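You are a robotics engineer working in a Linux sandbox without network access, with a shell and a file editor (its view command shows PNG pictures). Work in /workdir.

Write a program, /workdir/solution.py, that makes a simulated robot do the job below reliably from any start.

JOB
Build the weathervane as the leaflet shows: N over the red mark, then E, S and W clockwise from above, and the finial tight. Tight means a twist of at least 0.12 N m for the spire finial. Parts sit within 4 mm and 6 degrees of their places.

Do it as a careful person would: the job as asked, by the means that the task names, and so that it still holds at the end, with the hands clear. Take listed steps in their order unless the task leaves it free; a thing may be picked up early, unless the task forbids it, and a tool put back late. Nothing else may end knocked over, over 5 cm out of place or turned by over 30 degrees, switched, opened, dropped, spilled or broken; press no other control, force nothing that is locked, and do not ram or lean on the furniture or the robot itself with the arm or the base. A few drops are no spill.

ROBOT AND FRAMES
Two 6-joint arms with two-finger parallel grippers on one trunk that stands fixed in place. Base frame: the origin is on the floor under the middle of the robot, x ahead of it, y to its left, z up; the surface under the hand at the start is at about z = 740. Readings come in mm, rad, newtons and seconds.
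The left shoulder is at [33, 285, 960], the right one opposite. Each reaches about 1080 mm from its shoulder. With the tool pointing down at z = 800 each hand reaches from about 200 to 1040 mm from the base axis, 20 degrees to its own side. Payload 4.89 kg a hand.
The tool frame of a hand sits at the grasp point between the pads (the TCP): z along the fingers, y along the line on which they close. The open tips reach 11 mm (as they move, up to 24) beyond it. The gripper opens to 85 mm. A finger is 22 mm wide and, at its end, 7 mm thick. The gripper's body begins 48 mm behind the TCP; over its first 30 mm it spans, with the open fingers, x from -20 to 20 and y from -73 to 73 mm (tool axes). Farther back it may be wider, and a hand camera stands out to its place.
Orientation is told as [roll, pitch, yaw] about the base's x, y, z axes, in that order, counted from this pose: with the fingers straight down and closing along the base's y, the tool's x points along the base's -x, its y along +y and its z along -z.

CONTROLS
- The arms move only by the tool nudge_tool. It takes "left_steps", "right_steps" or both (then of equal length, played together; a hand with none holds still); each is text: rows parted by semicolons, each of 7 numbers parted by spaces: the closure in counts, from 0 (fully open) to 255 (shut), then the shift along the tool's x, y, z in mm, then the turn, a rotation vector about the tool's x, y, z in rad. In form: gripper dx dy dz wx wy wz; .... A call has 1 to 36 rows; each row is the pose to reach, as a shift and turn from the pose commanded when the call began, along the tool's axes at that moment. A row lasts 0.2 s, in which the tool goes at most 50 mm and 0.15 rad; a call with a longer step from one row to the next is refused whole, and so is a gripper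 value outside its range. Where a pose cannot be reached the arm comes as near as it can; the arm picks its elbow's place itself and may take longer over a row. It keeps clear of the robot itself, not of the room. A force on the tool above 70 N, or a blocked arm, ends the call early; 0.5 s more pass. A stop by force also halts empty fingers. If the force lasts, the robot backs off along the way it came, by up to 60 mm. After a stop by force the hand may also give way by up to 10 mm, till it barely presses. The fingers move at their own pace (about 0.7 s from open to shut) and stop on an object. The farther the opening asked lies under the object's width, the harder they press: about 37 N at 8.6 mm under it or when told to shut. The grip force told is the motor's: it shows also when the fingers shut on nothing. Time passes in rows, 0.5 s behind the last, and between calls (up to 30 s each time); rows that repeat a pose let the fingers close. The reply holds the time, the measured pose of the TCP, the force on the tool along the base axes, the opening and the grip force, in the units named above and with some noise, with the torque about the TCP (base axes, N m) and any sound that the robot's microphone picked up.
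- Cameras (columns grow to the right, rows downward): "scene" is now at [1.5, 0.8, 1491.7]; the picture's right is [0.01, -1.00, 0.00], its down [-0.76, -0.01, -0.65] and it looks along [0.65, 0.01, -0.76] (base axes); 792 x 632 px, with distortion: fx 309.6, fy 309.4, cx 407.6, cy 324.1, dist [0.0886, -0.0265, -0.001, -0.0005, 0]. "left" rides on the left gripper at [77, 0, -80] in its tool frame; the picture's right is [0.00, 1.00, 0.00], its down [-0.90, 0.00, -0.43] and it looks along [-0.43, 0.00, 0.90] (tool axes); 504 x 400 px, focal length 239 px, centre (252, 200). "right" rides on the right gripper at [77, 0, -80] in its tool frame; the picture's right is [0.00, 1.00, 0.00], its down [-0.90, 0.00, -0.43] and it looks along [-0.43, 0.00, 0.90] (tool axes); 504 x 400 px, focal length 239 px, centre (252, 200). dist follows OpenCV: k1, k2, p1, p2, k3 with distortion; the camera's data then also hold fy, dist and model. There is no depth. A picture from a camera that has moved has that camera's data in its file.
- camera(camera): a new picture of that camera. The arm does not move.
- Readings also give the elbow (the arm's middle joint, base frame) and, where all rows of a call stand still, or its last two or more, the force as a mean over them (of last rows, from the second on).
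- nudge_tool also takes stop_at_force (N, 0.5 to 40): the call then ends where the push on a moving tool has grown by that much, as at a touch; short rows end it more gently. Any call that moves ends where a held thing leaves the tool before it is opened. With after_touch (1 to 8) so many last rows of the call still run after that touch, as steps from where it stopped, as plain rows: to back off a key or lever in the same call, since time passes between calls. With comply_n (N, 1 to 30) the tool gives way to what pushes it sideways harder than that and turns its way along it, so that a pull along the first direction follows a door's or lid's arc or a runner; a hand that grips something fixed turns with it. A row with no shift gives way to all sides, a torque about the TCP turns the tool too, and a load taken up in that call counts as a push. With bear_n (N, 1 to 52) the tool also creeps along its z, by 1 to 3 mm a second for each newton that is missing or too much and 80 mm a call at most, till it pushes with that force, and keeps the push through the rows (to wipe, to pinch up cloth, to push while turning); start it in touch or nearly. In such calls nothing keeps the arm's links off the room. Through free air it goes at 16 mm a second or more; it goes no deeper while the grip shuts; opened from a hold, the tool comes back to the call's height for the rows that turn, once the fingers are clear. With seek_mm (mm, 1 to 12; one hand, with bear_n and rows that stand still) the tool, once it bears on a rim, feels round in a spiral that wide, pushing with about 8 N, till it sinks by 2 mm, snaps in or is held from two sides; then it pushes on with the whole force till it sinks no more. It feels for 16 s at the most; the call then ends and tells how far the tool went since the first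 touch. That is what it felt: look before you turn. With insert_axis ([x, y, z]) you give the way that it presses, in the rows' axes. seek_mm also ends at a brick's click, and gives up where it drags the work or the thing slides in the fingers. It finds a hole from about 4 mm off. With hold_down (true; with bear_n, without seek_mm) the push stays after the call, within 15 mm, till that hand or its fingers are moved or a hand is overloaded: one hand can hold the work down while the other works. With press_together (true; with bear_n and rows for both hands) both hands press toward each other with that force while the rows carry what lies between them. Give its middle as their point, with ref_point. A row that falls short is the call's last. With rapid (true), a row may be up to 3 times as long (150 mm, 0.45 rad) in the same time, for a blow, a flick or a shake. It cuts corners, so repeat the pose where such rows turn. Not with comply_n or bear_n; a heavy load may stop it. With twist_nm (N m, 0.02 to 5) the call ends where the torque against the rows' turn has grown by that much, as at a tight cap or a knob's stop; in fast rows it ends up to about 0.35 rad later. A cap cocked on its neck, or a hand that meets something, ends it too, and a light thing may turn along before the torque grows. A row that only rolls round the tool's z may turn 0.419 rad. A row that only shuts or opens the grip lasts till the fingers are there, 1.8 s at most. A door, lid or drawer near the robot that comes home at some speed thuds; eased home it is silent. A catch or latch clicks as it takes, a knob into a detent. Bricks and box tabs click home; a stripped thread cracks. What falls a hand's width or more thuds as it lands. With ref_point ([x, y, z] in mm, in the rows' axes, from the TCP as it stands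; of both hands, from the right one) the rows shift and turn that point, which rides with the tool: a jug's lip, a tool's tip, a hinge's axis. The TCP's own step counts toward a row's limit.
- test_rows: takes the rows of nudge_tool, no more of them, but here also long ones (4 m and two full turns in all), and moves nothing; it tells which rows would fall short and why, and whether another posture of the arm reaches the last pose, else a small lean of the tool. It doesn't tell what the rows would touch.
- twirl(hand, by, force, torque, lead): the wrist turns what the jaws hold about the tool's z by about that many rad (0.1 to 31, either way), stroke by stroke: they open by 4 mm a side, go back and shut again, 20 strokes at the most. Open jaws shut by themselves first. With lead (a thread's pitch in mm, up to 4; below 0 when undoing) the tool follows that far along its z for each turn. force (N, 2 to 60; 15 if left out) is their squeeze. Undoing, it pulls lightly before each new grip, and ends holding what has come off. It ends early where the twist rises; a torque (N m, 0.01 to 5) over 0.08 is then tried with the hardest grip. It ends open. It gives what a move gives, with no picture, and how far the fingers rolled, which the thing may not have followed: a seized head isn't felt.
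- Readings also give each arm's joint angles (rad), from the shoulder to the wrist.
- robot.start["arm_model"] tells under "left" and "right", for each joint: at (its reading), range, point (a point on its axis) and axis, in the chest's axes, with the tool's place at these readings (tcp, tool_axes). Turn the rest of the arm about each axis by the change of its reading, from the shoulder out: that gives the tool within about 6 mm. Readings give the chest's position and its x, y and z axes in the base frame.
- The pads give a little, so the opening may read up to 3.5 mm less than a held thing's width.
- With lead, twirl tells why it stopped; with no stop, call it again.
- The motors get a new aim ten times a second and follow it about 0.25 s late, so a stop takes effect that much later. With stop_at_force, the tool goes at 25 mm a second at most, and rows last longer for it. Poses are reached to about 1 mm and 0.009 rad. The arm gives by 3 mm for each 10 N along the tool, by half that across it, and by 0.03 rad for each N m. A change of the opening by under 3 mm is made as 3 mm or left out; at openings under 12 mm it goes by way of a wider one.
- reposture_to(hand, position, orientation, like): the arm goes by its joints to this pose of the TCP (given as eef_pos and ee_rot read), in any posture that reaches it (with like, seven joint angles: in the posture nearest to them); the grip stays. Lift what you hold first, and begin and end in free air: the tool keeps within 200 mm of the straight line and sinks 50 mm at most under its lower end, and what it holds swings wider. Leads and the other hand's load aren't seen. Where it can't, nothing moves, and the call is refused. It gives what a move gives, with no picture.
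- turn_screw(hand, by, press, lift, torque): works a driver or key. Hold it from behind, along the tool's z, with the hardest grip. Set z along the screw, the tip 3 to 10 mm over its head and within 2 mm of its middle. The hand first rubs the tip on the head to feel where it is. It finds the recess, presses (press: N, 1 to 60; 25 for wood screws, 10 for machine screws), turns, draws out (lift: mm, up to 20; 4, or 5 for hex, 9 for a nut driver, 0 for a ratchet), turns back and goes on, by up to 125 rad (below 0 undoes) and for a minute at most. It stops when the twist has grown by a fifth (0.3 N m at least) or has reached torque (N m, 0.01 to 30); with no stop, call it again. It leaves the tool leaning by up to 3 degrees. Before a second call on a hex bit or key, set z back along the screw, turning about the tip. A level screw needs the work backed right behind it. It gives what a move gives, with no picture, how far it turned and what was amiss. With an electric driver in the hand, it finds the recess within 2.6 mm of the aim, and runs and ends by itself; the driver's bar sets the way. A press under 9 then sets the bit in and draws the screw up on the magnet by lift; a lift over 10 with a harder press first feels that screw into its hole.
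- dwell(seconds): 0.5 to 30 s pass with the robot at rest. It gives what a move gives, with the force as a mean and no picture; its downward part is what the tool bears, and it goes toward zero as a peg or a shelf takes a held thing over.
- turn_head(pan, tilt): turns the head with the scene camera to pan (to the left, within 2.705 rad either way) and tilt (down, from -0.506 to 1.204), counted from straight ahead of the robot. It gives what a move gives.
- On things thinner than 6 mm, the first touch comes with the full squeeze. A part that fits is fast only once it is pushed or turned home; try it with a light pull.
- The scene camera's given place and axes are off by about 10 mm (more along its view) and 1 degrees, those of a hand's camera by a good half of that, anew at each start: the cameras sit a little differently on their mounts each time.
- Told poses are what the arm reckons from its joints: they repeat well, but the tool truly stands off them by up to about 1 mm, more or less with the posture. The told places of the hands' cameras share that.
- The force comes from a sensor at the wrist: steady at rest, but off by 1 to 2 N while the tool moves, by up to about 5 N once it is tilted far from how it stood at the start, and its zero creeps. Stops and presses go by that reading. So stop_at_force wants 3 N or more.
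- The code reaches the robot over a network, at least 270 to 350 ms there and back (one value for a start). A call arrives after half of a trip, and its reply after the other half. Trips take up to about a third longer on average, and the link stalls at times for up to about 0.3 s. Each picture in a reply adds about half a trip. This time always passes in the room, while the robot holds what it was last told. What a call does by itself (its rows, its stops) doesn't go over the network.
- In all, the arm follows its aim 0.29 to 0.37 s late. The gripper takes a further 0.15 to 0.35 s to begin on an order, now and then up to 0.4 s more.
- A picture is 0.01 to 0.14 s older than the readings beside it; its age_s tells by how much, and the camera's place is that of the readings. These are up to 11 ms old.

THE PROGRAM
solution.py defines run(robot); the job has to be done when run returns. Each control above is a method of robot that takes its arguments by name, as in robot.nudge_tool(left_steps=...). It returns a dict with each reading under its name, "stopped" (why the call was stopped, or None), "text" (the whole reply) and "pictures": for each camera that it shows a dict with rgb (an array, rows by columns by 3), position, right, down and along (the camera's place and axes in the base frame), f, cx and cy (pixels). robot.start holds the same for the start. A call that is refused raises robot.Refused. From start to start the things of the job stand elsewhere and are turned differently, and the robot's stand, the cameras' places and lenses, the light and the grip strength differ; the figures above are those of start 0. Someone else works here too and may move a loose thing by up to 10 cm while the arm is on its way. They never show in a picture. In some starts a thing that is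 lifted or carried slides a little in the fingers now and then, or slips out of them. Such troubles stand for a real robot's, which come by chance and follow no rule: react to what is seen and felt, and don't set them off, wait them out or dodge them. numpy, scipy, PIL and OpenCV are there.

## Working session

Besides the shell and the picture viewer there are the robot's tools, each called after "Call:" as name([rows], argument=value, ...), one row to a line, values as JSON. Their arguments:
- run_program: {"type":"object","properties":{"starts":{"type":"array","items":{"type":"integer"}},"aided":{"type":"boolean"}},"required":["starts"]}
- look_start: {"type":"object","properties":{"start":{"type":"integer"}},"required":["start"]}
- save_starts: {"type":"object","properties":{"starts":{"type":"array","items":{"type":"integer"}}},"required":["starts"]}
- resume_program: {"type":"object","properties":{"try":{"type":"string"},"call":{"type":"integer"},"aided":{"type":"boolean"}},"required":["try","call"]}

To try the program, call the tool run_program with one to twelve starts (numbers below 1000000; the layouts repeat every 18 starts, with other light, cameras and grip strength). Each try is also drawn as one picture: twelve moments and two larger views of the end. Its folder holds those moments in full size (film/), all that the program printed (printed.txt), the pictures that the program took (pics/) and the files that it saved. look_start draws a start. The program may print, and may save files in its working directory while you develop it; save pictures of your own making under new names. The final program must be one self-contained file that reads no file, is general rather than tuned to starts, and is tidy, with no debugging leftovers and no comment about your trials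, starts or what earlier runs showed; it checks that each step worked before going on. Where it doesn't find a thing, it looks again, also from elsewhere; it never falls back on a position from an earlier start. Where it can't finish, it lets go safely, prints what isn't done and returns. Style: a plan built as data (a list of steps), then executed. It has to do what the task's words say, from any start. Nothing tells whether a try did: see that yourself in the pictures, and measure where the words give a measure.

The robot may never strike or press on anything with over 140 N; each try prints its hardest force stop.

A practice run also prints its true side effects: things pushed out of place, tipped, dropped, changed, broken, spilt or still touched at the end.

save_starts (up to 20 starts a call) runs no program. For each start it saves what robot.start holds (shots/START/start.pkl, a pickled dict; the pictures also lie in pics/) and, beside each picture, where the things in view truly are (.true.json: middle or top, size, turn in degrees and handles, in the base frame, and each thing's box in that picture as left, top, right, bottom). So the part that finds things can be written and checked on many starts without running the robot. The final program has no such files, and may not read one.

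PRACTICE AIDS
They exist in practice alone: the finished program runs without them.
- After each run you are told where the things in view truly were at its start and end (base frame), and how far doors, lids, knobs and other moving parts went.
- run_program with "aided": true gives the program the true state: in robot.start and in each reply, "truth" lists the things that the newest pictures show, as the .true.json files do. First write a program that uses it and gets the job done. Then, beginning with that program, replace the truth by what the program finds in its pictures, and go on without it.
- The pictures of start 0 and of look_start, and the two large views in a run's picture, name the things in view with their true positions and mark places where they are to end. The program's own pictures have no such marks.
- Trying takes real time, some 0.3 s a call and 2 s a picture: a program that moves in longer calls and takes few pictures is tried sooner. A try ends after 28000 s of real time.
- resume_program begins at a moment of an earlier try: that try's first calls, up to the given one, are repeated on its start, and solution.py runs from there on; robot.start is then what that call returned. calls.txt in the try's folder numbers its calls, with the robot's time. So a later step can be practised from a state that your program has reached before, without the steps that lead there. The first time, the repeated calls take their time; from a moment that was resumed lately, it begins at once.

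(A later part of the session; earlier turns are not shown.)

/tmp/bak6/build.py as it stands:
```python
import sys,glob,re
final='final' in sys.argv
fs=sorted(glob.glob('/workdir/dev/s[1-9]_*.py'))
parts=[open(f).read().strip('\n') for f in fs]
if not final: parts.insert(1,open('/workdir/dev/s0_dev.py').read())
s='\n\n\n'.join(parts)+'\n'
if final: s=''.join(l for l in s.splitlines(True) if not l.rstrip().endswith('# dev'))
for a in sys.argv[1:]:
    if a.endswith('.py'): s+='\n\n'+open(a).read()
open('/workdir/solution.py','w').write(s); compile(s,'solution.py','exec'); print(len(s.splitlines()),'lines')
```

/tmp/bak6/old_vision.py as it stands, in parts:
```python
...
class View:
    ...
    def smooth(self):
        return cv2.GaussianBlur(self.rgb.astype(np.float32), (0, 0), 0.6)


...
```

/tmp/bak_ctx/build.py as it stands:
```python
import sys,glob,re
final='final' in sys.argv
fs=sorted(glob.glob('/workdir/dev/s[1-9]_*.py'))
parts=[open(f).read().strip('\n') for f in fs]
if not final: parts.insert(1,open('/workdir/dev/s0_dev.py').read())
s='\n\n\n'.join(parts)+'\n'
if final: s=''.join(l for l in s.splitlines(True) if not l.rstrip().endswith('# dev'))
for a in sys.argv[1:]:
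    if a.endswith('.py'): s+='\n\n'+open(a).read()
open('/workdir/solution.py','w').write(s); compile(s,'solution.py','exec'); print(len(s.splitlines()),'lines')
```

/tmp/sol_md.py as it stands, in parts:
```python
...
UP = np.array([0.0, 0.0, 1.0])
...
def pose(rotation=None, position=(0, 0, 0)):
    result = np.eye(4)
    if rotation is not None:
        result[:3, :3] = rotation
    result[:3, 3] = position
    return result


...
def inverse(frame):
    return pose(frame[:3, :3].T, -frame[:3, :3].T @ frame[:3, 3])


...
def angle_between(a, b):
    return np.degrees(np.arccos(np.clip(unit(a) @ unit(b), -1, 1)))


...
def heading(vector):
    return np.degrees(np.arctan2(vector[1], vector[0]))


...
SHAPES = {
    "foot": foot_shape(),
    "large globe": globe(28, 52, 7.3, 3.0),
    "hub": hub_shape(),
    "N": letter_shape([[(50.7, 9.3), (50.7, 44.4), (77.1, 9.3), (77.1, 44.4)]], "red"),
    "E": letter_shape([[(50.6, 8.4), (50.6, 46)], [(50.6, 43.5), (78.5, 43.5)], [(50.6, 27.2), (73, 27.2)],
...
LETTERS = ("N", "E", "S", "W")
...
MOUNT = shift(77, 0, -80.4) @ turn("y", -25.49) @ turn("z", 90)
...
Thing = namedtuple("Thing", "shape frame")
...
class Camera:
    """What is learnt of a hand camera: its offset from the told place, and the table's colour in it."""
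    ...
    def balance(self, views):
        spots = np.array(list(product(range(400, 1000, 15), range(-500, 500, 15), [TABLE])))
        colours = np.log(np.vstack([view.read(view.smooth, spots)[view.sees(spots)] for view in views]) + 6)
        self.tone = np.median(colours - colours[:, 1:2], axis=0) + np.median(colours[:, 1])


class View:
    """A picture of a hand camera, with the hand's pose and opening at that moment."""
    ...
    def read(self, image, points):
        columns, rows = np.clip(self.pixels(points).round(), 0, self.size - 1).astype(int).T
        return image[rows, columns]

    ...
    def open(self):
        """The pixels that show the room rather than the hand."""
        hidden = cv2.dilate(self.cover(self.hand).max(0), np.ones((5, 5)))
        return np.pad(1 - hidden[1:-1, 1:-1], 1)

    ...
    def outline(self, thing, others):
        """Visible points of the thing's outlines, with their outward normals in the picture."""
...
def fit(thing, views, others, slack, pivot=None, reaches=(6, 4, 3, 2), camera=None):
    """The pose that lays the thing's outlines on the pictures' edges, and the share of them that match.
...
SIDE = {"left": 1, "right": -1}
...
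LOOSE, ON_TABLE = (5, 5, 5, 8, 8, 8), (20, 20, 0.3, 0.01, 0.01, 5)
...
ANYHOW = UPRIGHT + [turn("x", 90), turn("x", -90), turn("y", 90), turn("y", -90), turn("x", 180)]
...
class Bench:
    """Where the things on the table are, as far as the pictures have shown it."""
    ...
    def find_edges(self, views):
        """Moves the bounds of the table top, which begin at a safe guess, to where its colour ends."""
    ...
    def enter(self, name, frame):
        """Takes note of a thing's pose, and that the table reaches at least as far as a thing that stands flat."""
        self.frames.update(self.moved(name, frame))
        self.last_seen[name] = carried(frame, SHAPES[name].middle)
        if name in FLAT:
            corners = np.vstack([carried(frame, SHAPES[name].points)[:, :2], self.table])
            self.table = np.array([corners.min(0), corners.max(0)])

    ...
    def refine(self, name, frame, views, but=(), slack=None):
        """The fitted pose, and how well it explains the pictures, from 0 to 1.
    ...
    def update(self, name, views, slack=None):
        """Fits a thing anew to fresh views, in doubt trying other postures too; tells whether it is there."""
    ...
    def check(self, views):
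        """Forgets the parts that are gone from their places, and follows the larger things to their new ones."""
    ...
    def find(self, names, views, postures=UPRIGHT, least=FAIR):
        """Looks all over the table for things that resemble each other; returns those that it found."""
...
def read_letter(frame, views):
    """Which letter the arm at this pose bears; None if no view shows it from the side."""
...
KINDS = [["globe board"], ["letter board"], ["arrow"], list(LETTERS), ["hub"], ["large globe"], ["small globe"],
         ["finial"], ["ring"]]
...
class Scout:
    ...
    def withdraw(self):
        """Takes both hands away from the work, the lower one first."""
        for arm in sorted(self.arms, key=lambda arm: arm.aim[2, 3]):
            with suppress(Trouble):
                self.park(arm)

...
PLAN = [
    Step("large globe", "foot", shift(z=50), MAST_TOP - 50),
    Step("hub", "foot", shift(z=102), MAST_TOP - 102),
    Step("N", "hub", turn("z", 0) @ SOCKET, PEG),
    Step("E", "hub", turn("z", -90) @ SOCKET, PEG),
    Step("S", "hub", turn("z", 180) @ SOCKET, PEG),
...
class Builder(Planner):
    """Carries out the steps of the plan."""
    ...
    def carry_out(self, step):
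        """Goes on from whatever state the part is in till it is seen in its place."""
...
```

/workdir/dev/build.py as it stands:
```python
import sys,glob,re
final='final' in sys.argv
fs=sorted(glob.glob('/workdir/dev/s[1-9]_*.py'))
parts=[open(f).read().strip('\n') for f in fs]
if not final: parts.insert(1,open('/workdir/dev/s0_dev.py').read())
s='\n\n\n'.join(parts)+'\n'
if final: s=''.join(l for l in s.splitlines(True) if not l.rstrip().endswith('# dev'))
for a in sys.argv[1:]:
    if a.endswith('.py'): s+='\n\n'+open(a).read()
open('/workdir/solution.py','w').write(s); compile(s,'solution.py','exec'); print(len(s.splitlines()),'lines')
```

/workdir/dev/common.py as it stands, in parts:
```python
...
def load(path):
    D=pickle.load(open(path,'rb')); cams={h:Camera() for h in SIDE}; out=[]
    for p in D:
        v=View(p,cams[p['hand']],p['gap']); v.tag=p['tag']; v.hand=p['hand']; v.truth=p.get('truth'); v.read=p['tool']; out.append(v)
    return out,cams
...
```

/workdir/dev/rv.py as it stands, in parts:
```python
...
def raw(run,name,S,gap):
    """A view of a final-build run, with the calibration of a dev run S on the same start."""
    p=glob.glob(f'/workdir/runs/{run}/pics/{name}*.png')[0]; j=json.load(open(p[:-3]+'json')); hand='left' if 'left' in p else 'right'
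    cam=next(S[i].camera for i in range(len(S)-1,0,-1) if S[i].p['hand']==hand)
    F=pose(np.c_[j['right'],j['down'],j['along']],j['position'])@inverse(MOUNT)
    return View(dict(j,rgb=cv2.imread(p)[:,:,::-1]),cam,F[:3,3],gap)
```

View /tmp/a.png

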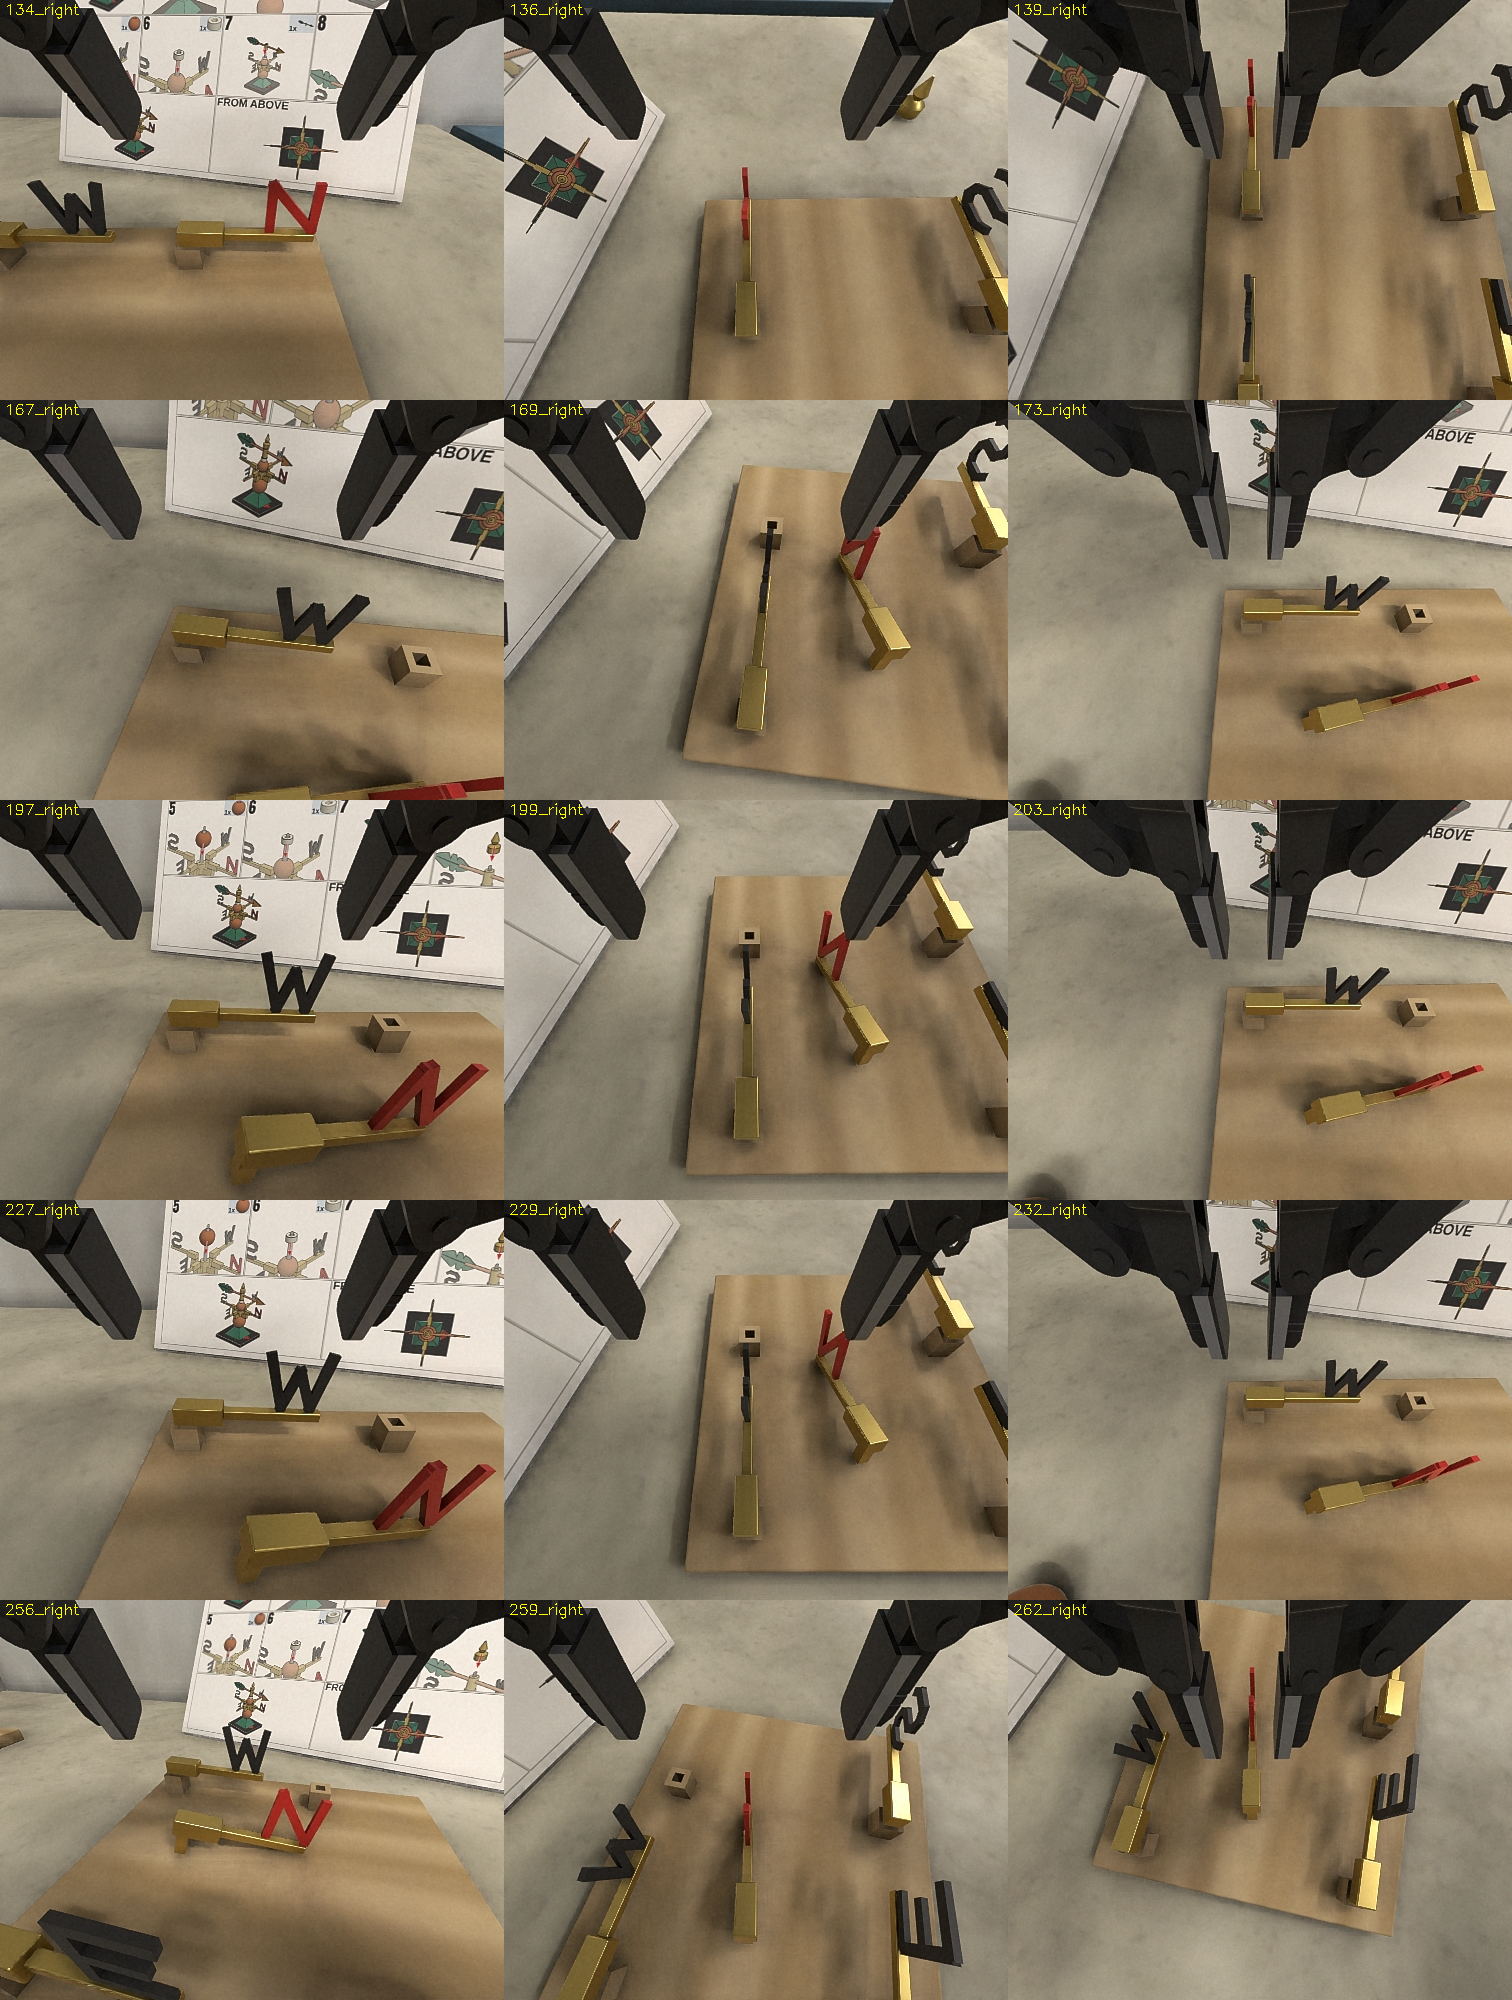

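```bash
cd /workdir/dev; cat s3_vision.py; cat c2.py s0_dev.py
```

```text
# ---------------------------------------------------------------- pictures

MOUNT = shift(77, 0, -80.4) @ turn("y", -25.49) @ turn("z", 90)
PADS = shift(z=10)
Thing = namedtuple("Thing", "shape frame")
Outline = namedtuple("Outline", "points pixels normals paints")


def ramp(values, low, high):
    return np.clip((values - low) / (high - low), 0, 1)


class Camera:
    """What is learnt of a hand camera: its offset from the told place, and the table's colour in it."""

    def __init__(self):
        self.correction = np.eye(4)
        self.tone = np.zeros(3, np.float32)

    def balance(self, views):
        spots = np.array(list(product(range(400, 1000, 15), range(-500, 500, 15), [TABLE])))
        colours = np.log(np.vstack([view.read(view.smooth, spots)[view.sees(spots)] for view in views]) + 6)
        self.tone = np.median(colours - colours[:, 1:2], axis=0) + np.median(colours[:, 1])


class View:
    """A picture of a hand camera, with the hand's pose and opening at that moment."""

    def __init__(self, picture, camera, tcp, gap):
        self.smooth = cv2.GaussianBlur(picture["rgb"].astype(np.float32), (0, 0), 0.6)
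        self.size = np.array(self.smooth.shape[1::-1])
        self.focal = picture["f"]
        self.centre = np.array([picture["cx"], picture["cy"]]) - 0.5
        axes = np.c_[picture["right"], picture["down"], picture["along"]]
        self.tool = pose(axes @ MOUNT[:3, :3].T, tcp)
        self.camera = camera
        self.gap = gap
        self.hand = [Thing(hand_shape(round(gap)), self.tool)]

    @property
    def frame(self):
        return self.tool @ MOUNT @ self.camera.correction

    def project(self, local):
        """Pixels of points in the camera's frame."""
        return local[..., :2] / np.maximum(local[..., 2:], 5) * self.focal + self.centre

    def pixels(self, points):
        return self.project(carried(inverse(self.frame), points))

    def rays(self, pixels):
        return unit(np.c_[(pixels - self.centre) / self.focal, np.ones(len(pixels))]) @ self.frame[:3, :3].T

    def read(self, image, points):
        columns, rows = np.clip(self.pixels(points).round(), 0, self.size - 1).astype(int).T
        return image[rows, columns]

    def sees(self, points):
        return self.read(self.open, points) > 0

    def cover(self, things):
        """The pixels that the things' solids cover, for each paint."""
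        masks = np.zeros((len(PAINTS), *self.size[::-1]), np.uint8)
        for shape, frame in things:
            for solid in shape.solids:
                local = carried(inverse(self.frame) @ frame, solid.points)
                if local[:, 2].max() > 20:
                    corners = cv2.convexHull(self.project(local).round().astype(np.int32))
                    cv2.fillConvexPoly(masks[PAINTS.index(solid.paint)], corners, 1)
        return masks

    @property
    def open(self):
        """The pixels that show the room rather than the hand."""
        hidden = cv2.dilate(self.cover(self.hand).max(0), np.ones((5, 5)))
        return np.pad(1 - hidden[1:-1, 1:-1], 1)

    @cached_property
    def paints(self):
        """For each paint and pixel, how much the pixel looks like that paint, from 0 to 1."""
        r, light, b = np.moveaxis(np.log(self.smooth + 6) - self.camera.tone, 2, 0)
        warm, yellow = r - light, light - b
        green = ramp(-warm, 0.14, 0.28) * ramp(yellow, -0.2, -0.1)
        red = ramp(warm - 1.2 * yellow, 0.25, 0.45)
        copper = ramp(warm - 0.7 * yellow, 0.05, 0.12) * ramp(warm, 0.14, 0.22) * (1 - red)
        brass = ramp(yellow - warm, 0.08, 0.18) * ramp(yellow, 0.12, 0.22) * (1 - green)
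        plain = np.clip(1 - green - red - copper - brass, 0, 1)
        dark = plain * ramp(-light, 0.5, 0.8) * ramp(-warm - yellow, -0.4, -0.25)
        wood = (plain - dark) * ramp(warm + yellow, 0.08, 0.18)
        grey = plain - dark - wood
        around = cv2.medianBlur(self.smooth[:, :, 1].astype(np.uint8), 81) + 6.0
        white = grey * ramp(0.3 * np.log(np.maximum((self.smooth[:, :, 1] + 6) / around, 1)) - yellow, 0.04, 0.075)
        steel = grey * ramp(-warm - yellow, 0.05, 0.12) * ramp(-light, -0.1, 0.1)
        sheet = grey * ramp(-yellow, 0.02, 0.05) * ramp(light, -0.3, -0.1)
        ink = cv2.morphologyEx(self.smooth[:, :, 1], cv2.MORPH_BLACKHAT, np.ones((7, 7))) > 20
        paper = cv2.morphologyEx(sheet, cv2.MORPH_CLOSE, np.ones((9, 9)))
        paper *= ramp(cv2.GaussianBlur(paper * ink, (0, 0), 20), 0.005, 0.02)
        closed = cv2.morphologyEx(light, cv2.MORPH_CLOSE, np.ones((31, 31)))
        hole = ramp(closed - light, 0.25, 0.55) * ramp(-light, 0.6, 1.0)
        glare = ramp(self.smooth[:, :, :2].min(2), 225, 245) * cv2.dilate(cv2.blur(brass, (3, 3)), np.ones((31, 31)))
        return np.array([wood, copper * (1 - hole / 2), np.maximum(brass, 0.7 * glare), green, red, dark, white, steel,
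                         paper, hole], np.float16)

    def evidence(self, others):
        """What speaks for and against each paint; nothing where the hand or other things are seen."""
        claimed = reduce(np.maximum, (cv2.dilate(mask, np.ones((5, 5))) * paint.astype(np.float32)
                                      for mask, paint in zip(self.cover(others), self.paints)))
        free = self.open * (1 - np.minimum(2 * claimed, 1))
        return np.array([(paint * free - 0.3 * free).astype(np.float16) for paint in self.paints])

    def cast(self, things, pixels):
        """For each pixel the distance to the first solid of the things, and that solid."""
        rays = self.rays(pixels)
        depth, first = np.full(len(rays), np.inf), np.full(len(rays), None)
        for shape, frame in (*self.hand, *things):
            eye, local = carried(inverse(frame), self.frame[:3, 3]), rays @ frame[:3, :3]
            for solid in shape.in_line(eye, local):
                entry = solid.entry(eye, local)
                first[entry < depth] = solid
                depth = np.minimum(depth, entry)
        return depth, first

    def outline(self, thing, others):
        """Visible points of the thing's outlines, with their outward normals in the picture."""
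        to_camera = inverse(self.frame) @ thing.frame
        eye = inverse(to_camera)[:3, 3]
        points, normals, solids = [], [], []
        for solid in thing.shape.solids:
            local = carried(to_camera, solid.points)
            if local[:, 2].min() < 10 or not solid.shows(eye):
                continue
            pixels = self.project(local)
            a = cv2.convexHull(pixels.astype(np.float32), returnPoints=False)[:, 0]
            b = np.roll(a, -1)
            lengths = np.linalg.norm(pixels[b] - pixels[a], axis=1)
            ends = np.cumsum(lengths)
            marks = np.arange(1, ends[-1], max(2, ends[-1] / 250))
            edge = np.searchsorted(ends, marks)
            share = ((ends[edge] - marks) / lengths[edge])[:, None]
            points.append(solid.points[a[edge]] * share + solid.points[b[edge]] * (1 - share))
            normals.append(unit(pixels[b[edge]] - pixels[a[edge]])[:, ::-1] * (1, -1))
            solids += [solid] * len(edge)
        if not solids:
            return None
        points, normals, solids = np.vstack(points), np.vstack(normals), np.array(solids)
        pixels = self.project(carried(to_camera, points))
        depth, met = self.cast([thing, *others], np.vstack([pixels - 0.4 * normals, pixels + 2 * normals]))
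        count = len(points)
        keep = (met[:count] == solids) & [not b or b.paint != a.paint for a, b in zip(solids, met[count:])]
        keep &= ((depth[count:] > np.linalg.norm(points - eye, axis=1) - 6)
                 | [s.facing is not None for s in solids])
        keep &= ((pixels > 3) & (pixels < self.size - 4)).all(1)
        paints = np.array([PAINTS.index(s.paint) for s in solids])
        return Outline(points[keep], pixels[keep], normals[keep], paints[keep]) if keep.any() else None

    def pads(self):
        """The outlines of the open fingers' pads, along their far sides and their tips."""
        points, normals = [], []
        for side, ends in product((1, -1), ([(-11, -18), (-11, 5)], [(-6, 10.8), (6, 10.8)])):
            points.append(np.insert(np.linspace(*ends, 12), 1, side * (self.gap / 2 + 0.15), axis=1))
            first, last = self.pixels(carried(self.tool, points[-1][[0, -1]]))
            normals += [side * unit(last - first)[::-1] * (1, -1)] * 12
        points = np.vstack(points)
        return Outline(points, self.pixels(carried(self.tool, points)), np.array(normals),
                       np.full(len(points), PAINTS.index("dark")))

    def edges(self, line, reach):
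        """How far along its normal each outline point's edge lies, and how clear that edge is."""
        steps = np.arange(-reach - 3, reach + 3.1, 0.5)
        spots = (line.pixels[:, None] + line.normals[:, None] * steps[:, None]).astype(np.float32)
        colour = cv2.remap(self.smooth, spots, None, cv2.INTER_CUBIC, borderMode=cv2.BORDER_REPLICATE)
        change = colour[:, 7:-5] - colour[:, 5:-7]
        grey = change.mean(2, keepdims=True)
        strength = np.sqrt(grey[..., 0] ** 2 + 4 * ((change - grey) ** 2).sum(2))
        columns, rows = np.moveaxis(np.clip(spots.round(), 0, self.size - 1).astype(int), 2, 0)
        paint = self.paints[line.paints[:, None], rows, columns]
        inside = np.maximum(paint[:, 2:-10], paint[:, 4:-8])
        trust = 0.1 + np.clip(inside - np.minimum(paint[:, 9:-3], paint[:, 12:]), 0, 1)
        steps, each = steps[6:-6], np.arange(len(spots))
        peak = (strength[:, 1:-1] >= np.maximum(strength[:, :-2], strength[:, 2:]))
        merit = (np.sqrt(strength) * trust * np.exp(-(steps / reach) ** 2))[:, 1:-1] * peak
        best = 1 + merit.argmax(1)
        before, top, after = (strength[each, best + k] for k in (-1, 0, 1))
        offset = steps[best] + 0.25 * np.clip((before - after) / np.minimum(before - 2 * top + after, -1e-6), -1, 1)
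        return offset, peak.any(1) * ramp(top, 0, 8) ** 2 * np.minimum(2 * trust[each, best], 1)


@lru_cache(maxsize=None)
def hand_shape(gap, camera=False):
    boxes = hand_boxes(gap) if camera else np.delete(hand_boxes(gap), (3, 4, 5), axis=0)
    return Shape([Solid(corners, "dark") for corners in box_corners(boxes)], 3.0)


# ---------------------------------------------------------------- fitting

def fit(thing, views, others, slack, pivot=None, reaches=(6, 4, 3, 2), camera=None):
    """The pose that lays the thing's outlines on the pictures' edges, and the share of them that match.

    slack holds the expected shifts and turns along the pivot's axes. A given camera is calibrated too,
    on the thing and on its own hand's pads.
    Blur may shift all edges outwards or inwards, which is fitted along with the pose.
    """
    shape, frame = thing
    pivot = frame @ shift(*shape.middle) if pivot is None else pivot
    stiffness = 1 / np.r_[slack[:3], np.radians(slack[3:]), 8, 8, 8, 0.012, 0.012, 0.012, 0.5] ** 2
    moved, matched = np.zeros(6), 0.0
    for reach in reaches:
        lines = [(view, view.outline(Thing(shape, frame), others), frame) for view in views]
        if not any(line for _, line, _ in lines):
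            return frame, 0.0
        rows = []
        for view, line, base in lines + [(view, view.pads(), view.tool) for view in views if view.camera is camera]:
            if line:
                local = carried(inverse(view.frame) @ base, line.points)
                pull = np.c_[line.normals, -(line.normals * local[:, :2]).sum(1) / local[:, 2]]
                pull *= view.focal / local[:, 2:]
                to_pivot = inverse(pivot @ screw(moved)) @ view.frame
                along = pull @ to_pivot[:3, :3].T * (base is frame)
                mount = -np.c_[pull, np.cross(local, pull)] * (view.camera is camera)
                rows.append(np.c_[along, np.cross(carried(to_pivot, local), along), mount, np.ones(len(local)),
                                  np.transpose(view.edges(line, reach))])
        slopes, offsets, clarity = np.split(np.vstack(rows), (13, 14), axis=1)
        offsets, clarity = offsets[:, 0], clarity[:, 0]
        so_far = np.r_[moved, unscrew(camera.correction) if camera else np.zeros(6), 0]
        step = np.zeros(13)
        for scale in reach / np.array([2, 2, 3, 4, 4, 4]):
            weights = 0.25 * clarity / (1 + ((offsets - slopes @ step) / scale) ** 2)
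            step = np.linalg.solve(slopes.T @ (slopes * weights[:, None]) + np.diag(stiffness),
                                   slopes.T @ (weights * offsets) - stiffness * so_far)
        moved = unscrew(screw(moved) @ screw(step[:6]))
        frame = screw(unscrew(pivot @ screw(moved) @ inverse(pivot) @ thing.frame))
        if camera:
            camera.correction = camera.correction @ screw(step[6:12])
        matched = np.mean(clarity * (abs(offsets - slopes @ step) < 1.2))
    return frame, matched


def exposure(thing, view, others):
    """How well the view shows each point of the thing's skin."""
    points, normals = carried(thing.frame, thing.shape.skin[0]), thing.shape.skin[1] @ thing.frame[:3, :3].T
    sight = view.frame[:3, 3] - points
    in_front = view.cast([thing, *others], view.pixels(points))[0] > np.linalg.norm(sight, axis=1) - 8
    return np.maximum((unit(sight) * normals).sum(1), 0) * view.sees(points) * in_front


def support(thing, views, others, least=0.05):
    """The share of the thing's visible skin that shows its paint; less if under the least share is in view."""
    points, paints = carried(thing.frame, thing.shape.skin[0]), thing.shape.skin[2]
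    seen = total = 0.0
    for view in views:
        weights = exposure(thing, view, others)
        seen += weights @ view.read(np.moveaxis(view.paints, 0, 2), points)[np.arange(len(points)), paints]
        total += weights.sum()
    return seen / max(total, least * len(points))


def scores(shape, frames, clues):
    """For each pose, how much the clues (pairs of view and evidence) speak for the shape standing so."""
    points, normals, paints = shape.skin
    result = np.zeros(len(frames))
    for (view, evidence), first in product(clues, range(0, len(frames), 400)):
        batch = slice(first, first + 400)
        relative = (inverse(view.frame) @ frames[batch]).astype(np.float32)
        x, y, z = np.moveaxis(relative[:, :3, :3] @ points.T + relative[:, :3, 3:], 1, 0)
        zoom = np.float32(view.focal) / np.maximum(z, 5)
        columns, rows = (np.clip(a * zoom + np.float32(c + 0.5), 0, n - 1).astype(np.int32)
                         for a, c, n in zip((x, y), view.centre, view.size))
        sight = -np.einsum("nji,nj->ni", relative[:, :3, :3], relative[:, :3, 3]) - shape.middle
        result[batch] += (np.maximum(unit(sight) @ normals.T, 0) * evidence[paints, rows, columns]).sum(1)
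    return result


def jiggled(frames, middle, spread, random):
    """The poses shifted and turned at random about a point of theirs, along the room's axes."""
    steps = random.normal(size=(len(frames), 6)) * spread
    result = frames.copy()
    result[:, :3, :3] = Rotation.from_rotvec(steps[:, 3:], degrees=True).as_matrix() @ frames[:, :3, :3]
    result[:, :3, 3] += steps[:, :3] + (frames - result)[:, :3, :3] @ middle
    return result


def anneal(shape, frames, clues, spread):
    """The best pose that grows out of the given ones by ever finer random changes, and its score."""
    random = np.random.default_rng(0)
    for share in (1, 0.7, 0.5, 0.35, 0.25, 0.15, 0.1):
        frames = frames[np.argsort(-scores(shape, frames, clues))[:20]]
        quarters = [frames[:3] @ shift(*shape.middle) @ turn("z", a) @ shift(*-shape.middle) for a in (90, 180, 270)]
        parents = np.repeat(np.vstack([frames, *quarters]), 10, axis=0)
        frames = np.vstack([frames, *quarters, jiggled(parents, shape.middle, share * np.array(spread), random)])
    final = scores(shape, frames, clues)
    return frames[final.argmax()], final.max()


def sightings(shape, clues, spots, count):
    """The spots of a grid where most views show the paint of the shape's first solid."""
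    solid = shape.solids[0]
    flat = spots.reshape(-1, 3)
    votes = sum(view.read(evidence[PAINTS.index(solid.paint)], flat).astype(float) for view, evidence in clues)
    blur = solid.radius / 3 / np.linalg.norm(spots[1, 0, 0] - spots[0, 0, 0])
    votes = cv2.GaussianBlur(np.maximum(votes, 0).reshape(spots.shape[:3]), (0, 0), blur).ravel()
    found = []
    while len(found) < count and votes.max() > 0.1:
        found.append(flat[votes.argmax()])
        votes[np.linalg.norm((flat - found[-1])[:, :2], axis=1) < max(30, solid.radius)] = 0
    return found


def bore_seen(globe, views):
    """The globe's pose with its bore on the dark spot that the views show; None if they show none."""
    shape, frame = globe
    centred = frame @ shift(*shape.middle)
    count = np.arange(2000)
    heights, angles = count / 1000 - 0.9995, count * np.pi * (3 - np.sqrt(5))
    axes = np.c_[np.sqrt(1 - heights[:, None] ** 2) * np.c_[np.cos(angles), np.sin(angles)], heights].astype(np.float32)
    apart = np.degrees(np.arccos(np.clip(axes @ axes.T, -1, 1)))
    core, rim = apart < 11, (apart > 21) & (apart < 30)
    spot = core / core.sum(1, np.float32, keepdims=True) - rim * (3 / rim.sum(1, np.float32, keepdims=True))
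    votes, clearest = np.zeros((2, len(axes)))
    for view, end in product(views, (1, -1)):
        points = centred[:3, 3] + end * axes * (shape.middle[2] - 1)
        square = ramp(end * (unit(view.frame[:3, 3] - points) * axes).sum(1), 0.35, 0.55)
        dark = np.where(view.sees(points), view.read(view.paints[PAINTS.index("hole")], points), 1)
        clearest = np.maximum(clearest, square * (spot @ dark))
        votes += square * view.sees(points) * (np.maximum(spot @ dark, 0) - 0.2)
    best = votes.argmax()
    note("bore", votes[best], clearest[best])  # dev
    if votes[best] < 0.3 or clearest[best] < 0.65:
        return None
    axis = np.maximum(votes - 0.6 * votes[best], 0) * (apart[best] < 15) @ axes
    return pointed(centred, axis * np.sign(axis @ frame[:3, 2])) @ shift(*-shape.middle)


def measured(load, views, others):
    """A held thing with its pose in the hand as the views show it, the first being that hand's own; None if hidden.

    It can slide and turn between the pads. One view cannot tell how far off it is, so with only one a slide is
    taken to have gone downwards.
    """
    (shape, held), tool = load, views[0].tool
    shown, whole = (exposure(Thing(shape, tool @ held), views[0], hiding).sum() for hiding in (others, []))
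    if shown < 0.6 * whole:
        note("load hidden")  # dev
        return None
    pads = tool @ PADS @ turn("y", np.degrees(np.arctan2(-tool[2, 0], -tool[2, 2])))
    sideways = 0.7 if len(views) == 1 else 5
    swing = 1 if any(shape is SHAPES[name] for name in GLOBES) else 3

    def refined(start):
        pivot = pose(pads[:3, :3], carried(start, shape.middle))
        frame, matched = fit(Thing(shape, start), views, others, (sideways, 0.3, 3, 0.3, swing, 0.3), pivot,
                             (10, 6, 4, 3, 2))
        slide = unscrew(inverse(pads) @ frame @ inverse(tool @ held) @ pads)
        unlikely = abs(slide[0]) / sideways / 40 + abs(slide[2]) / 400 + abs(slide[4]) / swing / 3
        return matched * support(Thing(shape, frame), views, others) - unlikely, frame

    merit, frame = refined(tool @ held)
    note("load", len(views), merit, unscrew(inverse(pads) @ frame @ inverse(tool @ held) @ pads) * [1, 1, 1, 57, 57, 57])  # dev
    slides = np.array([shift(x, 0, z) @ turn("y", angle)
                       for angle in range(-60, 61, 5) for x in range(-12, 13, 3) for z in range(-9, 19, 2)])
    starts = pads @ slides @ inverse(pads) @ tool @ held
    order = np.argsort(-scores(shape, starts, [(view, view.evidence(others)) for view in views]))
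    for start in starts[np.r_[order[slides[order, 0, 3] == 0][:4:2], order[:9:3]]]:
        better, other = refined(start)
        if better > max(merit + 0.03, 0.35) and np.dot(difference(other, frame), (2, 1)) > 5:
            merit, frame = better, other
            note("  slid", merit, unscrew(inverse(pads) @ frame @ inverse(tool @ held) @ pads) * [1, 1, 1, 57, 57, 57])  # dev
    return Thing(shape, inverse(tool) @ frame)
import pickle,sys,os,time
D_='/workdir/dev/'
exec(''.join(open(D_+f).read() for f in ('s1_geometry.py','s2_shapes.py','s3_vision.py','s4_arm.py')+(('s5_world.py',) if os.path.exists(D_+'s5_world.py') else ())))
np.set_printoptions(precision=2,suppress=True,linewidth=170)
NAMES={'foot':'weathervane foot','large globe':'large globe','hub':'compass hub','small globe':'small globe','ring':'nylon bearing ring','arrow':'wind arrow','N':'north arm','E':'east arm','S':'south arm','W':'west arm','finial':'spire finial','globe board':'globe board','letter board':'letter board','leaflet':'weathervane leaflet'}
CAL=pickle.load(open('/workdir/dev/cal.pkl','rb'))
def loadall(r,cal=True):
    D=pickle.load(open(r+'/data.pkl','rb')); cams={h:Camera() for h in SIDE}; V=[]
    for p in D:
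        v=View(p,cams[p['hand']],p['tool'][:3,3],p['gap']); v.tag=p['tag']; v.side=p['hand']; v.truth=p.get('truth'); v.rgb=p['rgb']; V.append(v)
    for h in cams:
        if cal: cams[h].correction=CAL[r][0][h]
        cams[h].balance([v for v in V if v.side==h and v.tag=='survey'])
    return V,CAL[r][1],cams
def overlay(v,scene,sc=4,crop=None,pad=12,size=None,draw=True,others=()):
    Os=[v.outline(Thing(*t),[x for x in scene if x is not t]+list(others)) for t in scene]; Os=[o for o in Os if o]
    P=np.vstack([o.pixels for o in Os]) if Os else np.array([[252,200.]])
    if crop is None:
        c=(P.min(0)+P.max(0))/2; r=(P.max(0)-P.min(0)).max()/2+pad; crop=np.r_[c-r,c+r]
    if size: sc=size/(crop[2]-crop[0])
    W,H=int(round((crop[2]-crop[0])*sc)),int(round((crop[3]-crop[1])*sc))
    M=np.array([[-sc,0,crop[2]*sc],[0,-sc,crop[3]*sc]],float)
    im=cv2.warpAffine(v.smooth[:,:,::-1].astype(np.uint8),M,(W,H),flags=cv2.INTER_CUBIC)
    if draw:
      for q in P@M[:,:2].T+M[:,2]: cv2.circle(im,(int(round(q[0])),int(round(q[1]))),0 if sc<3 else 1,(255,255,0),-1)
    return im
def sheet(ims,cols,out='/tmp/a.png'):
    H=max(i.shape[0] for i in ims);W=max(i.shape[1] for i in ims)
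    ims=[np.pad(i,((0,H-i.shape[0]),(0,W-i.shape[1]),(0,0))) for i in ims]
    while len(ims)%cols: ims.append(ims[0]*0)
    cv2.imwrite(out,np.vstack([np.hstack(ims[i:i+cols]) for i in range(0,len(ims),cols)]))
COL=np.array([(60,100,150),(0,80,255),(0,255,255),(0,255,0),(255,0,255),(255,0,0),(255,255,255),(255,200,100),(0,110,0)])
def painted(v): return (np.einsum('phw,pc->hwc',v.paints,COL).clip(0,255)*(0.4+0.6*v.open[...,None])).astype(np.uint8)[::-1,::-1]
import glob,json
def shots(r):
    r=glob.glob(f'/workdir/runs/{r}*')[0]; S=[];f=open(r+'/shots.pkl','rb')
    try:
        while 1: S.append(pickle.load(f))
    except EOFError: pass
    ps=[p for p in sorted(glob.glob(r+'/pics/*.png'),key=lambda p:int(os.path.basename(p).split('_')[0])) if not os.path.basename(p).startswith('000_') and 'scene' not in p]
    ps=ps[len(ps)-len(S):]
    last={p['hand']:p for p in S}; cams={h:Camera() for h in SIDE}
    for h in last: cams[h].correction=last[h]['correction']; cams[h].tone=last[h]['tone']
    class L:
        def __len__(s): return len(S)
        def __getitem__(s,i):
            if isinstance(i,slice): return [s[k] for k in range(*i.indices(len(S)))]
            p=dict(S[i],rgb=cv2.imread(ps[i])[:,:,::-1]); v=View(p,cams[p['hand']],p['tool'][:3,3],p['gap']); v.p=p; v.frames=p['frames']; v.name=os.path.basename(ps[i]); return v
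    return L()
def full(v,extra=(),sc=1,crop=(0,0,504,400)): return overlay(v,[(SHAPES[n],f) for n,f in v.frames.items()]+list(extra),sc,crop)

import pickle, time, re, base64
np.set_printoptions(precision=1, suppress=True, linewidth=200)
VERBOSE = False
TRUTH = {}
LOG = []
SHOTS = []
NAMES={'foot':'weathervane foot','large globe':'large globe','hub':'compass hub','small globe':'small globe','ring':'nylon bearing ring','arrow':'wind arrow','N':'north arm','E':'east arm','S':'south arm','W':'west arm','finial':'spire finial','globe board':'globe board','letter board':'letter board','leaflet':'weathervane leaflet'}
def note(*a):
    t = ' '.join('%.2f' % x if isinstance(x, (float, np.floating)) else str(x) for x in a)
    LOG.append(t)
    with open('log.txt', 'a') as f: f.write('[%d] %s\n' % (len(SHOTS) - 1, t))
def keep(arm, reply):
    TRUTH.update({t['name']: t for t in reply.get('truth') or []})
    p = dict(reply['pictures'][arm.hand]); p.update(hand=arm.hand, tool=arm.tool, gap=arm.gap, tag='', truth=dict(TRUTH), correction=arm.camera.correction, tone=arm.camera.tone, load=arm.load and arm.load.frame, frames=dict(DEV['builder'].bench.frames), table=DEV['builder'].bench.table, mounted=list(DEV['builder'].bench.mounted))
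    p['rgb'] = None
    SHOTS.append(p)
    with open('shots.pkl', 'ab') as f: pickle.dump(p, f)
DEV = {}
def against(n, f):
    t = TRUTH.get(NAMES[n])
    if not t: return '%s@%s' % (n, f[:3, 3])
    P = SHAPES[n].points; c = (P.min(0) + P.max(0)) / 2
    return '%s d%s tilt %.0f/%d yaw %.1f' % (n, carried(f, c) - t['centre'], angle_between(f[:3, 2], UP), t['tilt'], wrapped(heading(f[:3, 0]) - t['yaw'], 90 if n == 'hub' else 360) if n not in GLOBES + ('ring', 'finial') else 0)
```

```bash
cd /workdir/dev; cat > replay.py <<'EOF'
"""Replays the pictures of a final-build run through the vision code (no motion)."""
import glob,json,os,sys,pickle
D='/workdir/dev/'
exec('\n'.join(open(f).read() for f in sorted(glob.glob(D+'s[1-9]_*.py'))))
np.set_printoptions(precision=2,suppress=True,linewidth=200)
DEV={}
QUIET=[False]
def note(*a):
    if not QUIET[0]: print('   ',*['%.2f'%x if isinstance(x,(float,np.floating)) else x for x in a])
def against(n,f): return '%s@%s yaw %.0f tilt %.0f'%(n,f[:3,3].round(),heading(f[:3,0]),angle_between(f[:3,2],UP))
class Run:
    def __init__(s,run):
        s.dir=glob.glob(f'/workdir/runs/{run}')[0]
        s.pics={int(os.path.basename(p).split('_')[0]):p for p in glob.glob(s.dir+'/pics/*.png') if not os.path.basename(p).startswith('000')}
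        s.order=sorted(s.pics); s.cams={h:Camera() for h in SIDE}
    def view(s,k,gap=85):
        p=s.pics[k]; j=json.load(open(p[:-3]+'json')); hand='left' if 'left' in p else 'right'
        F=pose(np.c_[j['right'],j['down'],j['along']],j['position'])@inverse(MOUNT)
        v=View(dict(j,rgb=cv2.imread(p)[:,:,::-1]),s.cams[hand],F[:3,3],gap); v.k=k; return v
    def views(s,a,b,gap=85,gaps={}): 
        return [s.view(k,gaps.get('left' if 'left' in s.pics[k] else 'right',gap)) for k in s.order if a<=k<=b]
    def survey(s):
        cache='/tmp/survey_%s.pkl'%os.path.basename(s.dir)
        if os.path.exists(cache):
            d,cams=pickle.load(open(cache,'rb')); b=Bench(); b.__dict__.update(d)
            for h in cams: s.cams[h].__dict__.update(cams[h])
            return b
        b=Bench(); V=[s.view(k) for k in s.order[:18]]; views=V[:6]
        for c in s.cams.values(): c.balance([v for v in views if v.camera is c])
        b.find_edges(views)
        for n in ('foot','leaflet'): b.find([n],views,least=.05)
        for close in (V[6:12],V[12:18]):
            c=close[0].camera; own=close+[v for v in views if v.camera is c]
            foot,m=fit(Thing(SHAPES['foot'],b.frames['foot']),own,[],(15,15,.5,.01,.01,5),reaches=(16,12,8,6,4,3,2,2),camera=c)
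            b.enter('foot',foot); views=views+close[::3]
        b.find(['leaflet'],views)
        for names in KINDS: b.find(names,views)
        pickle.dump((b.__dict__,{h:c.__dict__ for h,c in s.cams.items()}),open(cache,'wb'))
        return b
def mount(b,k):
    for st in PLAN[:k]: b.enter(st.part,b.frames[st.on]@st.place); b.mounted.append(st.part)
def overlay(v,things,crop=None):
    im=np.ascontiguousarray(v.smooth[:,:,::-1].astype(np.uint8)); im=cv2.resize(im,None,fx=2,fy=2,interpolation=cv2.INTER_CUBIC)
    for t,col in things:
        o=v.outline(t,[])
        for q in (o.pixels if o else []): cv2.circle(im,(int(2*q[0]+1),int(2*q[1]+1)),1,col,-1)
    return im[::-1,::-1]
EOF
cat > r160.py <<'EOF'
exec(open('/workdir/dev/replay.py').read())
R=Run('041_start160'); b=R.survey(); mount(b,2)
b.update('N',R.views(134,136)); del b.frames['N']
V=R.views(150,162,gaps={'right':0,'left':70})
print('check'); b.check(V); print(list(b.frames))
b.find([n for n in LETTERS if n not in b.frames],V,ANYHOW)
V2=R.views(167,169); print('inspect'); b.update('N',V2); print(against('N',b.frames['N']), read_letter(b.frames['N'],V2))
v=R.view(173,18); print(b.refine('N',b.frames['N'],[v],slack=LOOSE)[1])
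cv2.imwrite('/tmp/a.png',np.hstack([overlay(x,[(Thing(SHAPES['N'],b.frames['N']),(255,255,0)),(Thing(SHAPES['W'],b.frames['W']),(0,255,0))])[100:800,150:900] for x in V2]))
EOF
time python r160.py
```

```text
    find ['foot'] [0.4] ['foot@[554. 136. 740.] yaw -43 tilt 0']
    find ['leaflet'] [0.36] ['leaflet@[1084. -158.  740.] yaw -101 tilt 0']
    find ['leaflet'] [0.62] ['leaflet@[1080. -163.  740.] yaw -101 tilt 0']
    find ['globe board'] [0.73] ['globe board@[800. 380. 740.] yaw -84 tilt 0']
    find ['letter board'] [0.84] ['letter board@[ 770. -133.  740.] yaw -87 tilt 0']
    find ['arrow'] [0.64] ['arrow@[894. 402. 771.] yaw -84 tilt 2']
    find ['N', 'E', 'S', 'W'] [0.6  0.58 0.53 0.58] ['N@[ 847. -160.  775.] yaw -88 tilt 1', 'E@[691. -42. 777.] yaw -87 tilt 3', 'W@[841. -35. 776.] yaw -87 tilt 2', 'S@[ 697. -166.  776.] yaw -87 tilt 3']
    find ['hub'] [0.78] ['hub@[689. 360. 758.] yaw -129 tilt 1']
    find ['large globe'] [0.8] ['large globe@[960. 157. 739.] yaw -119 tilt 3']
    find ['small globe'] [0.77] ['small globe@[704.  83. 740.] yaw 47 tilt 2']
    find ['finial'] [0.7] ['finial@[ 684. -370.  740.] yaw 178 tilt 3']
    find ['ring'] [0.78] ['ring@[809. 389. 768.] yaw -146 tilt 1']
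    update 2 0.80 [1.42 0.82] N@[ 846. -161.  776.] yaw -88 tilt 1
check
    check 0.74 foot@[552. 131. 740.] yaw -44 tilt 0
    check 0.69 leaflet@[1079. -161.  740.] yaw -101 tilt 0
    check 0.89 globe board@[800. 380. 740.] yaw -84 tilt 0
    check 0.83 letter board@[ 770. -133.  740.] yaw -87 tilt 0
    check 0.62 arrow@[894. 402. 771.] yaw -84 tilt 2
    check 0.65 E@[691. -42. 777.] yaw -87 tilt 2
    check 0.67 W@[841. -35. 776.] yaw -87 tilt 2
    check 0.60 S@[ 697. -167.  776.] yaw -87 tilt 2
    check 0.75 small globe@[704.  84. 740.] yaw 47 tilt 3
    check 0.81 finial@[ 684. -369.  740.] yaw 178 tilt 1
    check 0.78 ring@[809. 389. 768.] yaw -146 tilt 1
['foot', 'leaflet', 'globe board', 'letter board', 'arrow', 'E', 'W', 'S', 'hub', 'large globe', 'small globe', 'finial', 'ring']
    find ['N'] [0.57] ['N@[772. -79. 776.] yaw -75 tilt 16']
inspect
    update 2 0.78 [1.08 1.45] N@[772. -80. 777.] yaw -75 tilt 16
N@[772. -80. 777.] yaw -75 tilt 16 None
0.7513090254790663
real	0m37.644s
user	0m40.955s
sys	0m0.388s
```

```bash
cd /workdir/dev; cat > x_short.py <<'EOF'
def run(robot):
    builder = Builder(robot)
    try:
        builder.survey()
        for step in PLAN[:3]:
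            builder.carry_out(step)
    finally:
        builder.withdraw()
EOF
python build.py x_short.py; cat digest.py
```

```text
2129 lines
"""python digest.py RUNPREFIX: notable lines of the logs"""
import sys,glob,re,numpy as np
for d in sorted(glob.glob(f'/workdir/runs/{sys.argv[1]}*')):
    L=open(d+'/log.txt').read().splitlines(); print('==',d.split('/')[-1],len(L))
    for l in L:
        t=l.split(' ',1)[1].strip(); show=False
        if re.match(r'TROUBLE|MISS|HANDOVER|no way|put STOP|slid|shown|load hidden|(left|right) LOST',t): show=True
        m=re.match(r'(update \d|load \d|before|check) (-?[\d.]+)',t)
        if m and float(m[2])<(0.42 if t[0]!='c' else 0.35): show=True
        m=re.match(r'(held|final|update|hub)\b.* d\[([^\]]*)\] tilt (\d+)/(\d+) yaw (-?[\d.]+)',t)
        if m:
            e=np.array(m[2].split(),float)
            if np.hypot(*e[:2])>1.6 or abs(e[2])>3.2 or abs(float(m[5]))>2.5 or (abs(int(m[3])-int(m[4]))>4 and int(m[3])+int(m[4])<170): show=True
        m=re.match(r'lower \w+ \[([^\]]*)\] \[([^\]]*)\]',t)
        if m:
            f,e=(np.array(x.split(),float) for x in m.groups())
            if np.hypot(*f[:2])>7 or f[2]>16 or e[2]>4: show=True
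        if t.startswith('calibrate') and float(t.split()[3])<0.8: show=True
        if t.startswith('find'):
            mm=re.search(r'\] \[([^\]]*)\]',t)
            if not mm or min(np.array(mm[1].split(),float))<0.45: show=True
        if show: print('  ',re.sub(r'\s+',' ',l)[:150])
```

Call:
run_program(starts=[160])

```text
start 160: the program ran to its end; ended at 320 s after 140 calls; force stops 0; side effects: none; picture: runs/042_start160/film.png
truly, at the start (base frame, mm): weathervane foot middle [552.0, 130.0, 850.0], turned -44.0 degrees; large globe middle [961.0, 156.0, 766.0], turned -167.0 degrees; compass hub middle [689.0, 358.0, 771.0], turned -130.0 degrees; small globe middle [704.0, 82.0, 758.0], turned 80.0 degrees; nylon bearing ring middle [810.0, 387.0, 774.0], turned -84.0 degrees; wind arrow middle [893.0, 406.0, 793.0], turned -84.0 degrees; north arm middle [848.0, -198.0, 789.0], turned -87.0 degrees; east arm middle [693.0, -79.0, 789.0], turned -87.0 degrees; south arm middle [698.0, -205.0, 789.0], turned -87.0 degrees; west arm middle [843.0, -74.0, 789.0], turned -87.0 degrees; spire finial middle [684.0, -369.0, 762.0], turned 49.0 degrees; letter board middle [770.0, -134.0, 758.0], turned -87.0 degrees; globe board middle [801.0, 379.0, 766.0], turned -84.0 degrees
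truly, at the end (base frame, mm): weathervane foot middle [552.0, 130.0, 850.0], turned -44.0 degrees; large globe middle [552.0, 130.0, 816.0], turned 170.0 degrees; compass hub middle [552.0, 130.0, 855.0], turned -43.0 degrees; small globe middle [704.0, 82.0, 758.0], turned 80.0 degrees; nylon bearing ring middle [810.0, 387.0, 774.0], turned -84.0 degrees; wind arrow middle [893.0, 406.0, 793.0], turned -84.0 degrees; north arm middle [603.0, 82.0, 875.0], turned -43.0 degrees; east arm middle [693.0, -79.0, 789.0], turned -87.0 degrees; south arm middle [698.0, -205.0, 789.0], turned -87.0 degrees; west arm middle [843.0, -74.0, 789.0], turned -87.0 degrees; spire finial middle [684.0, -369.0, 762.0], turned 49.0 degrees
```

```bash
cd /workdir/dev; cp final_v3.py ../solution.py; python - <<'EOF'
import cv2,numpy as np
ns=['147_right','150_right','153_right','155_right','158_left','160_left']
ims=[]
for n in ns:
    im=cv2.imread(f'/workdir/runs/041_start160/pics/{n}.png')[::-1,::-1].copy(); cv2.putText(im,n,(4,14),0,.5,(0,255,255),1); ims.append(im)
cv2.imwrite('/tmp/a.png',np.vstack([np.hstack(ims[i:i+3]) for i in range(0,6,3)]))
EOF
sed -n '108,130p' ../runs/041_start160/calls.txt | tr '\n' ';'
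```

```text
108 259.1 s camera;109 263.1 s nudge_tool;110 263.4 s camera;111 266.1 s nudge_tool;112 267.7 s nudge_tool;113 268.0 s camera;114 269.6 s dwell;115 272.9 s nudge_tool;116 274.7 s nudge_tool;117 276.0 s nudge_tool;118 278.9 s nudge_tool;119 280.3 s dwell;120 280.6 s camera;121 283.1 s nudge_tool;122 286.3 s nudge_tool;123 286.6 s camera;124 289.3 s nudge_tool;125 289.6 s camera;126 292.1 s nudge_tool;127 292.4 s camera;128 295.9 s nudge_tool;129 298.0 s nudge_tool;130 298.3 s camera;
```

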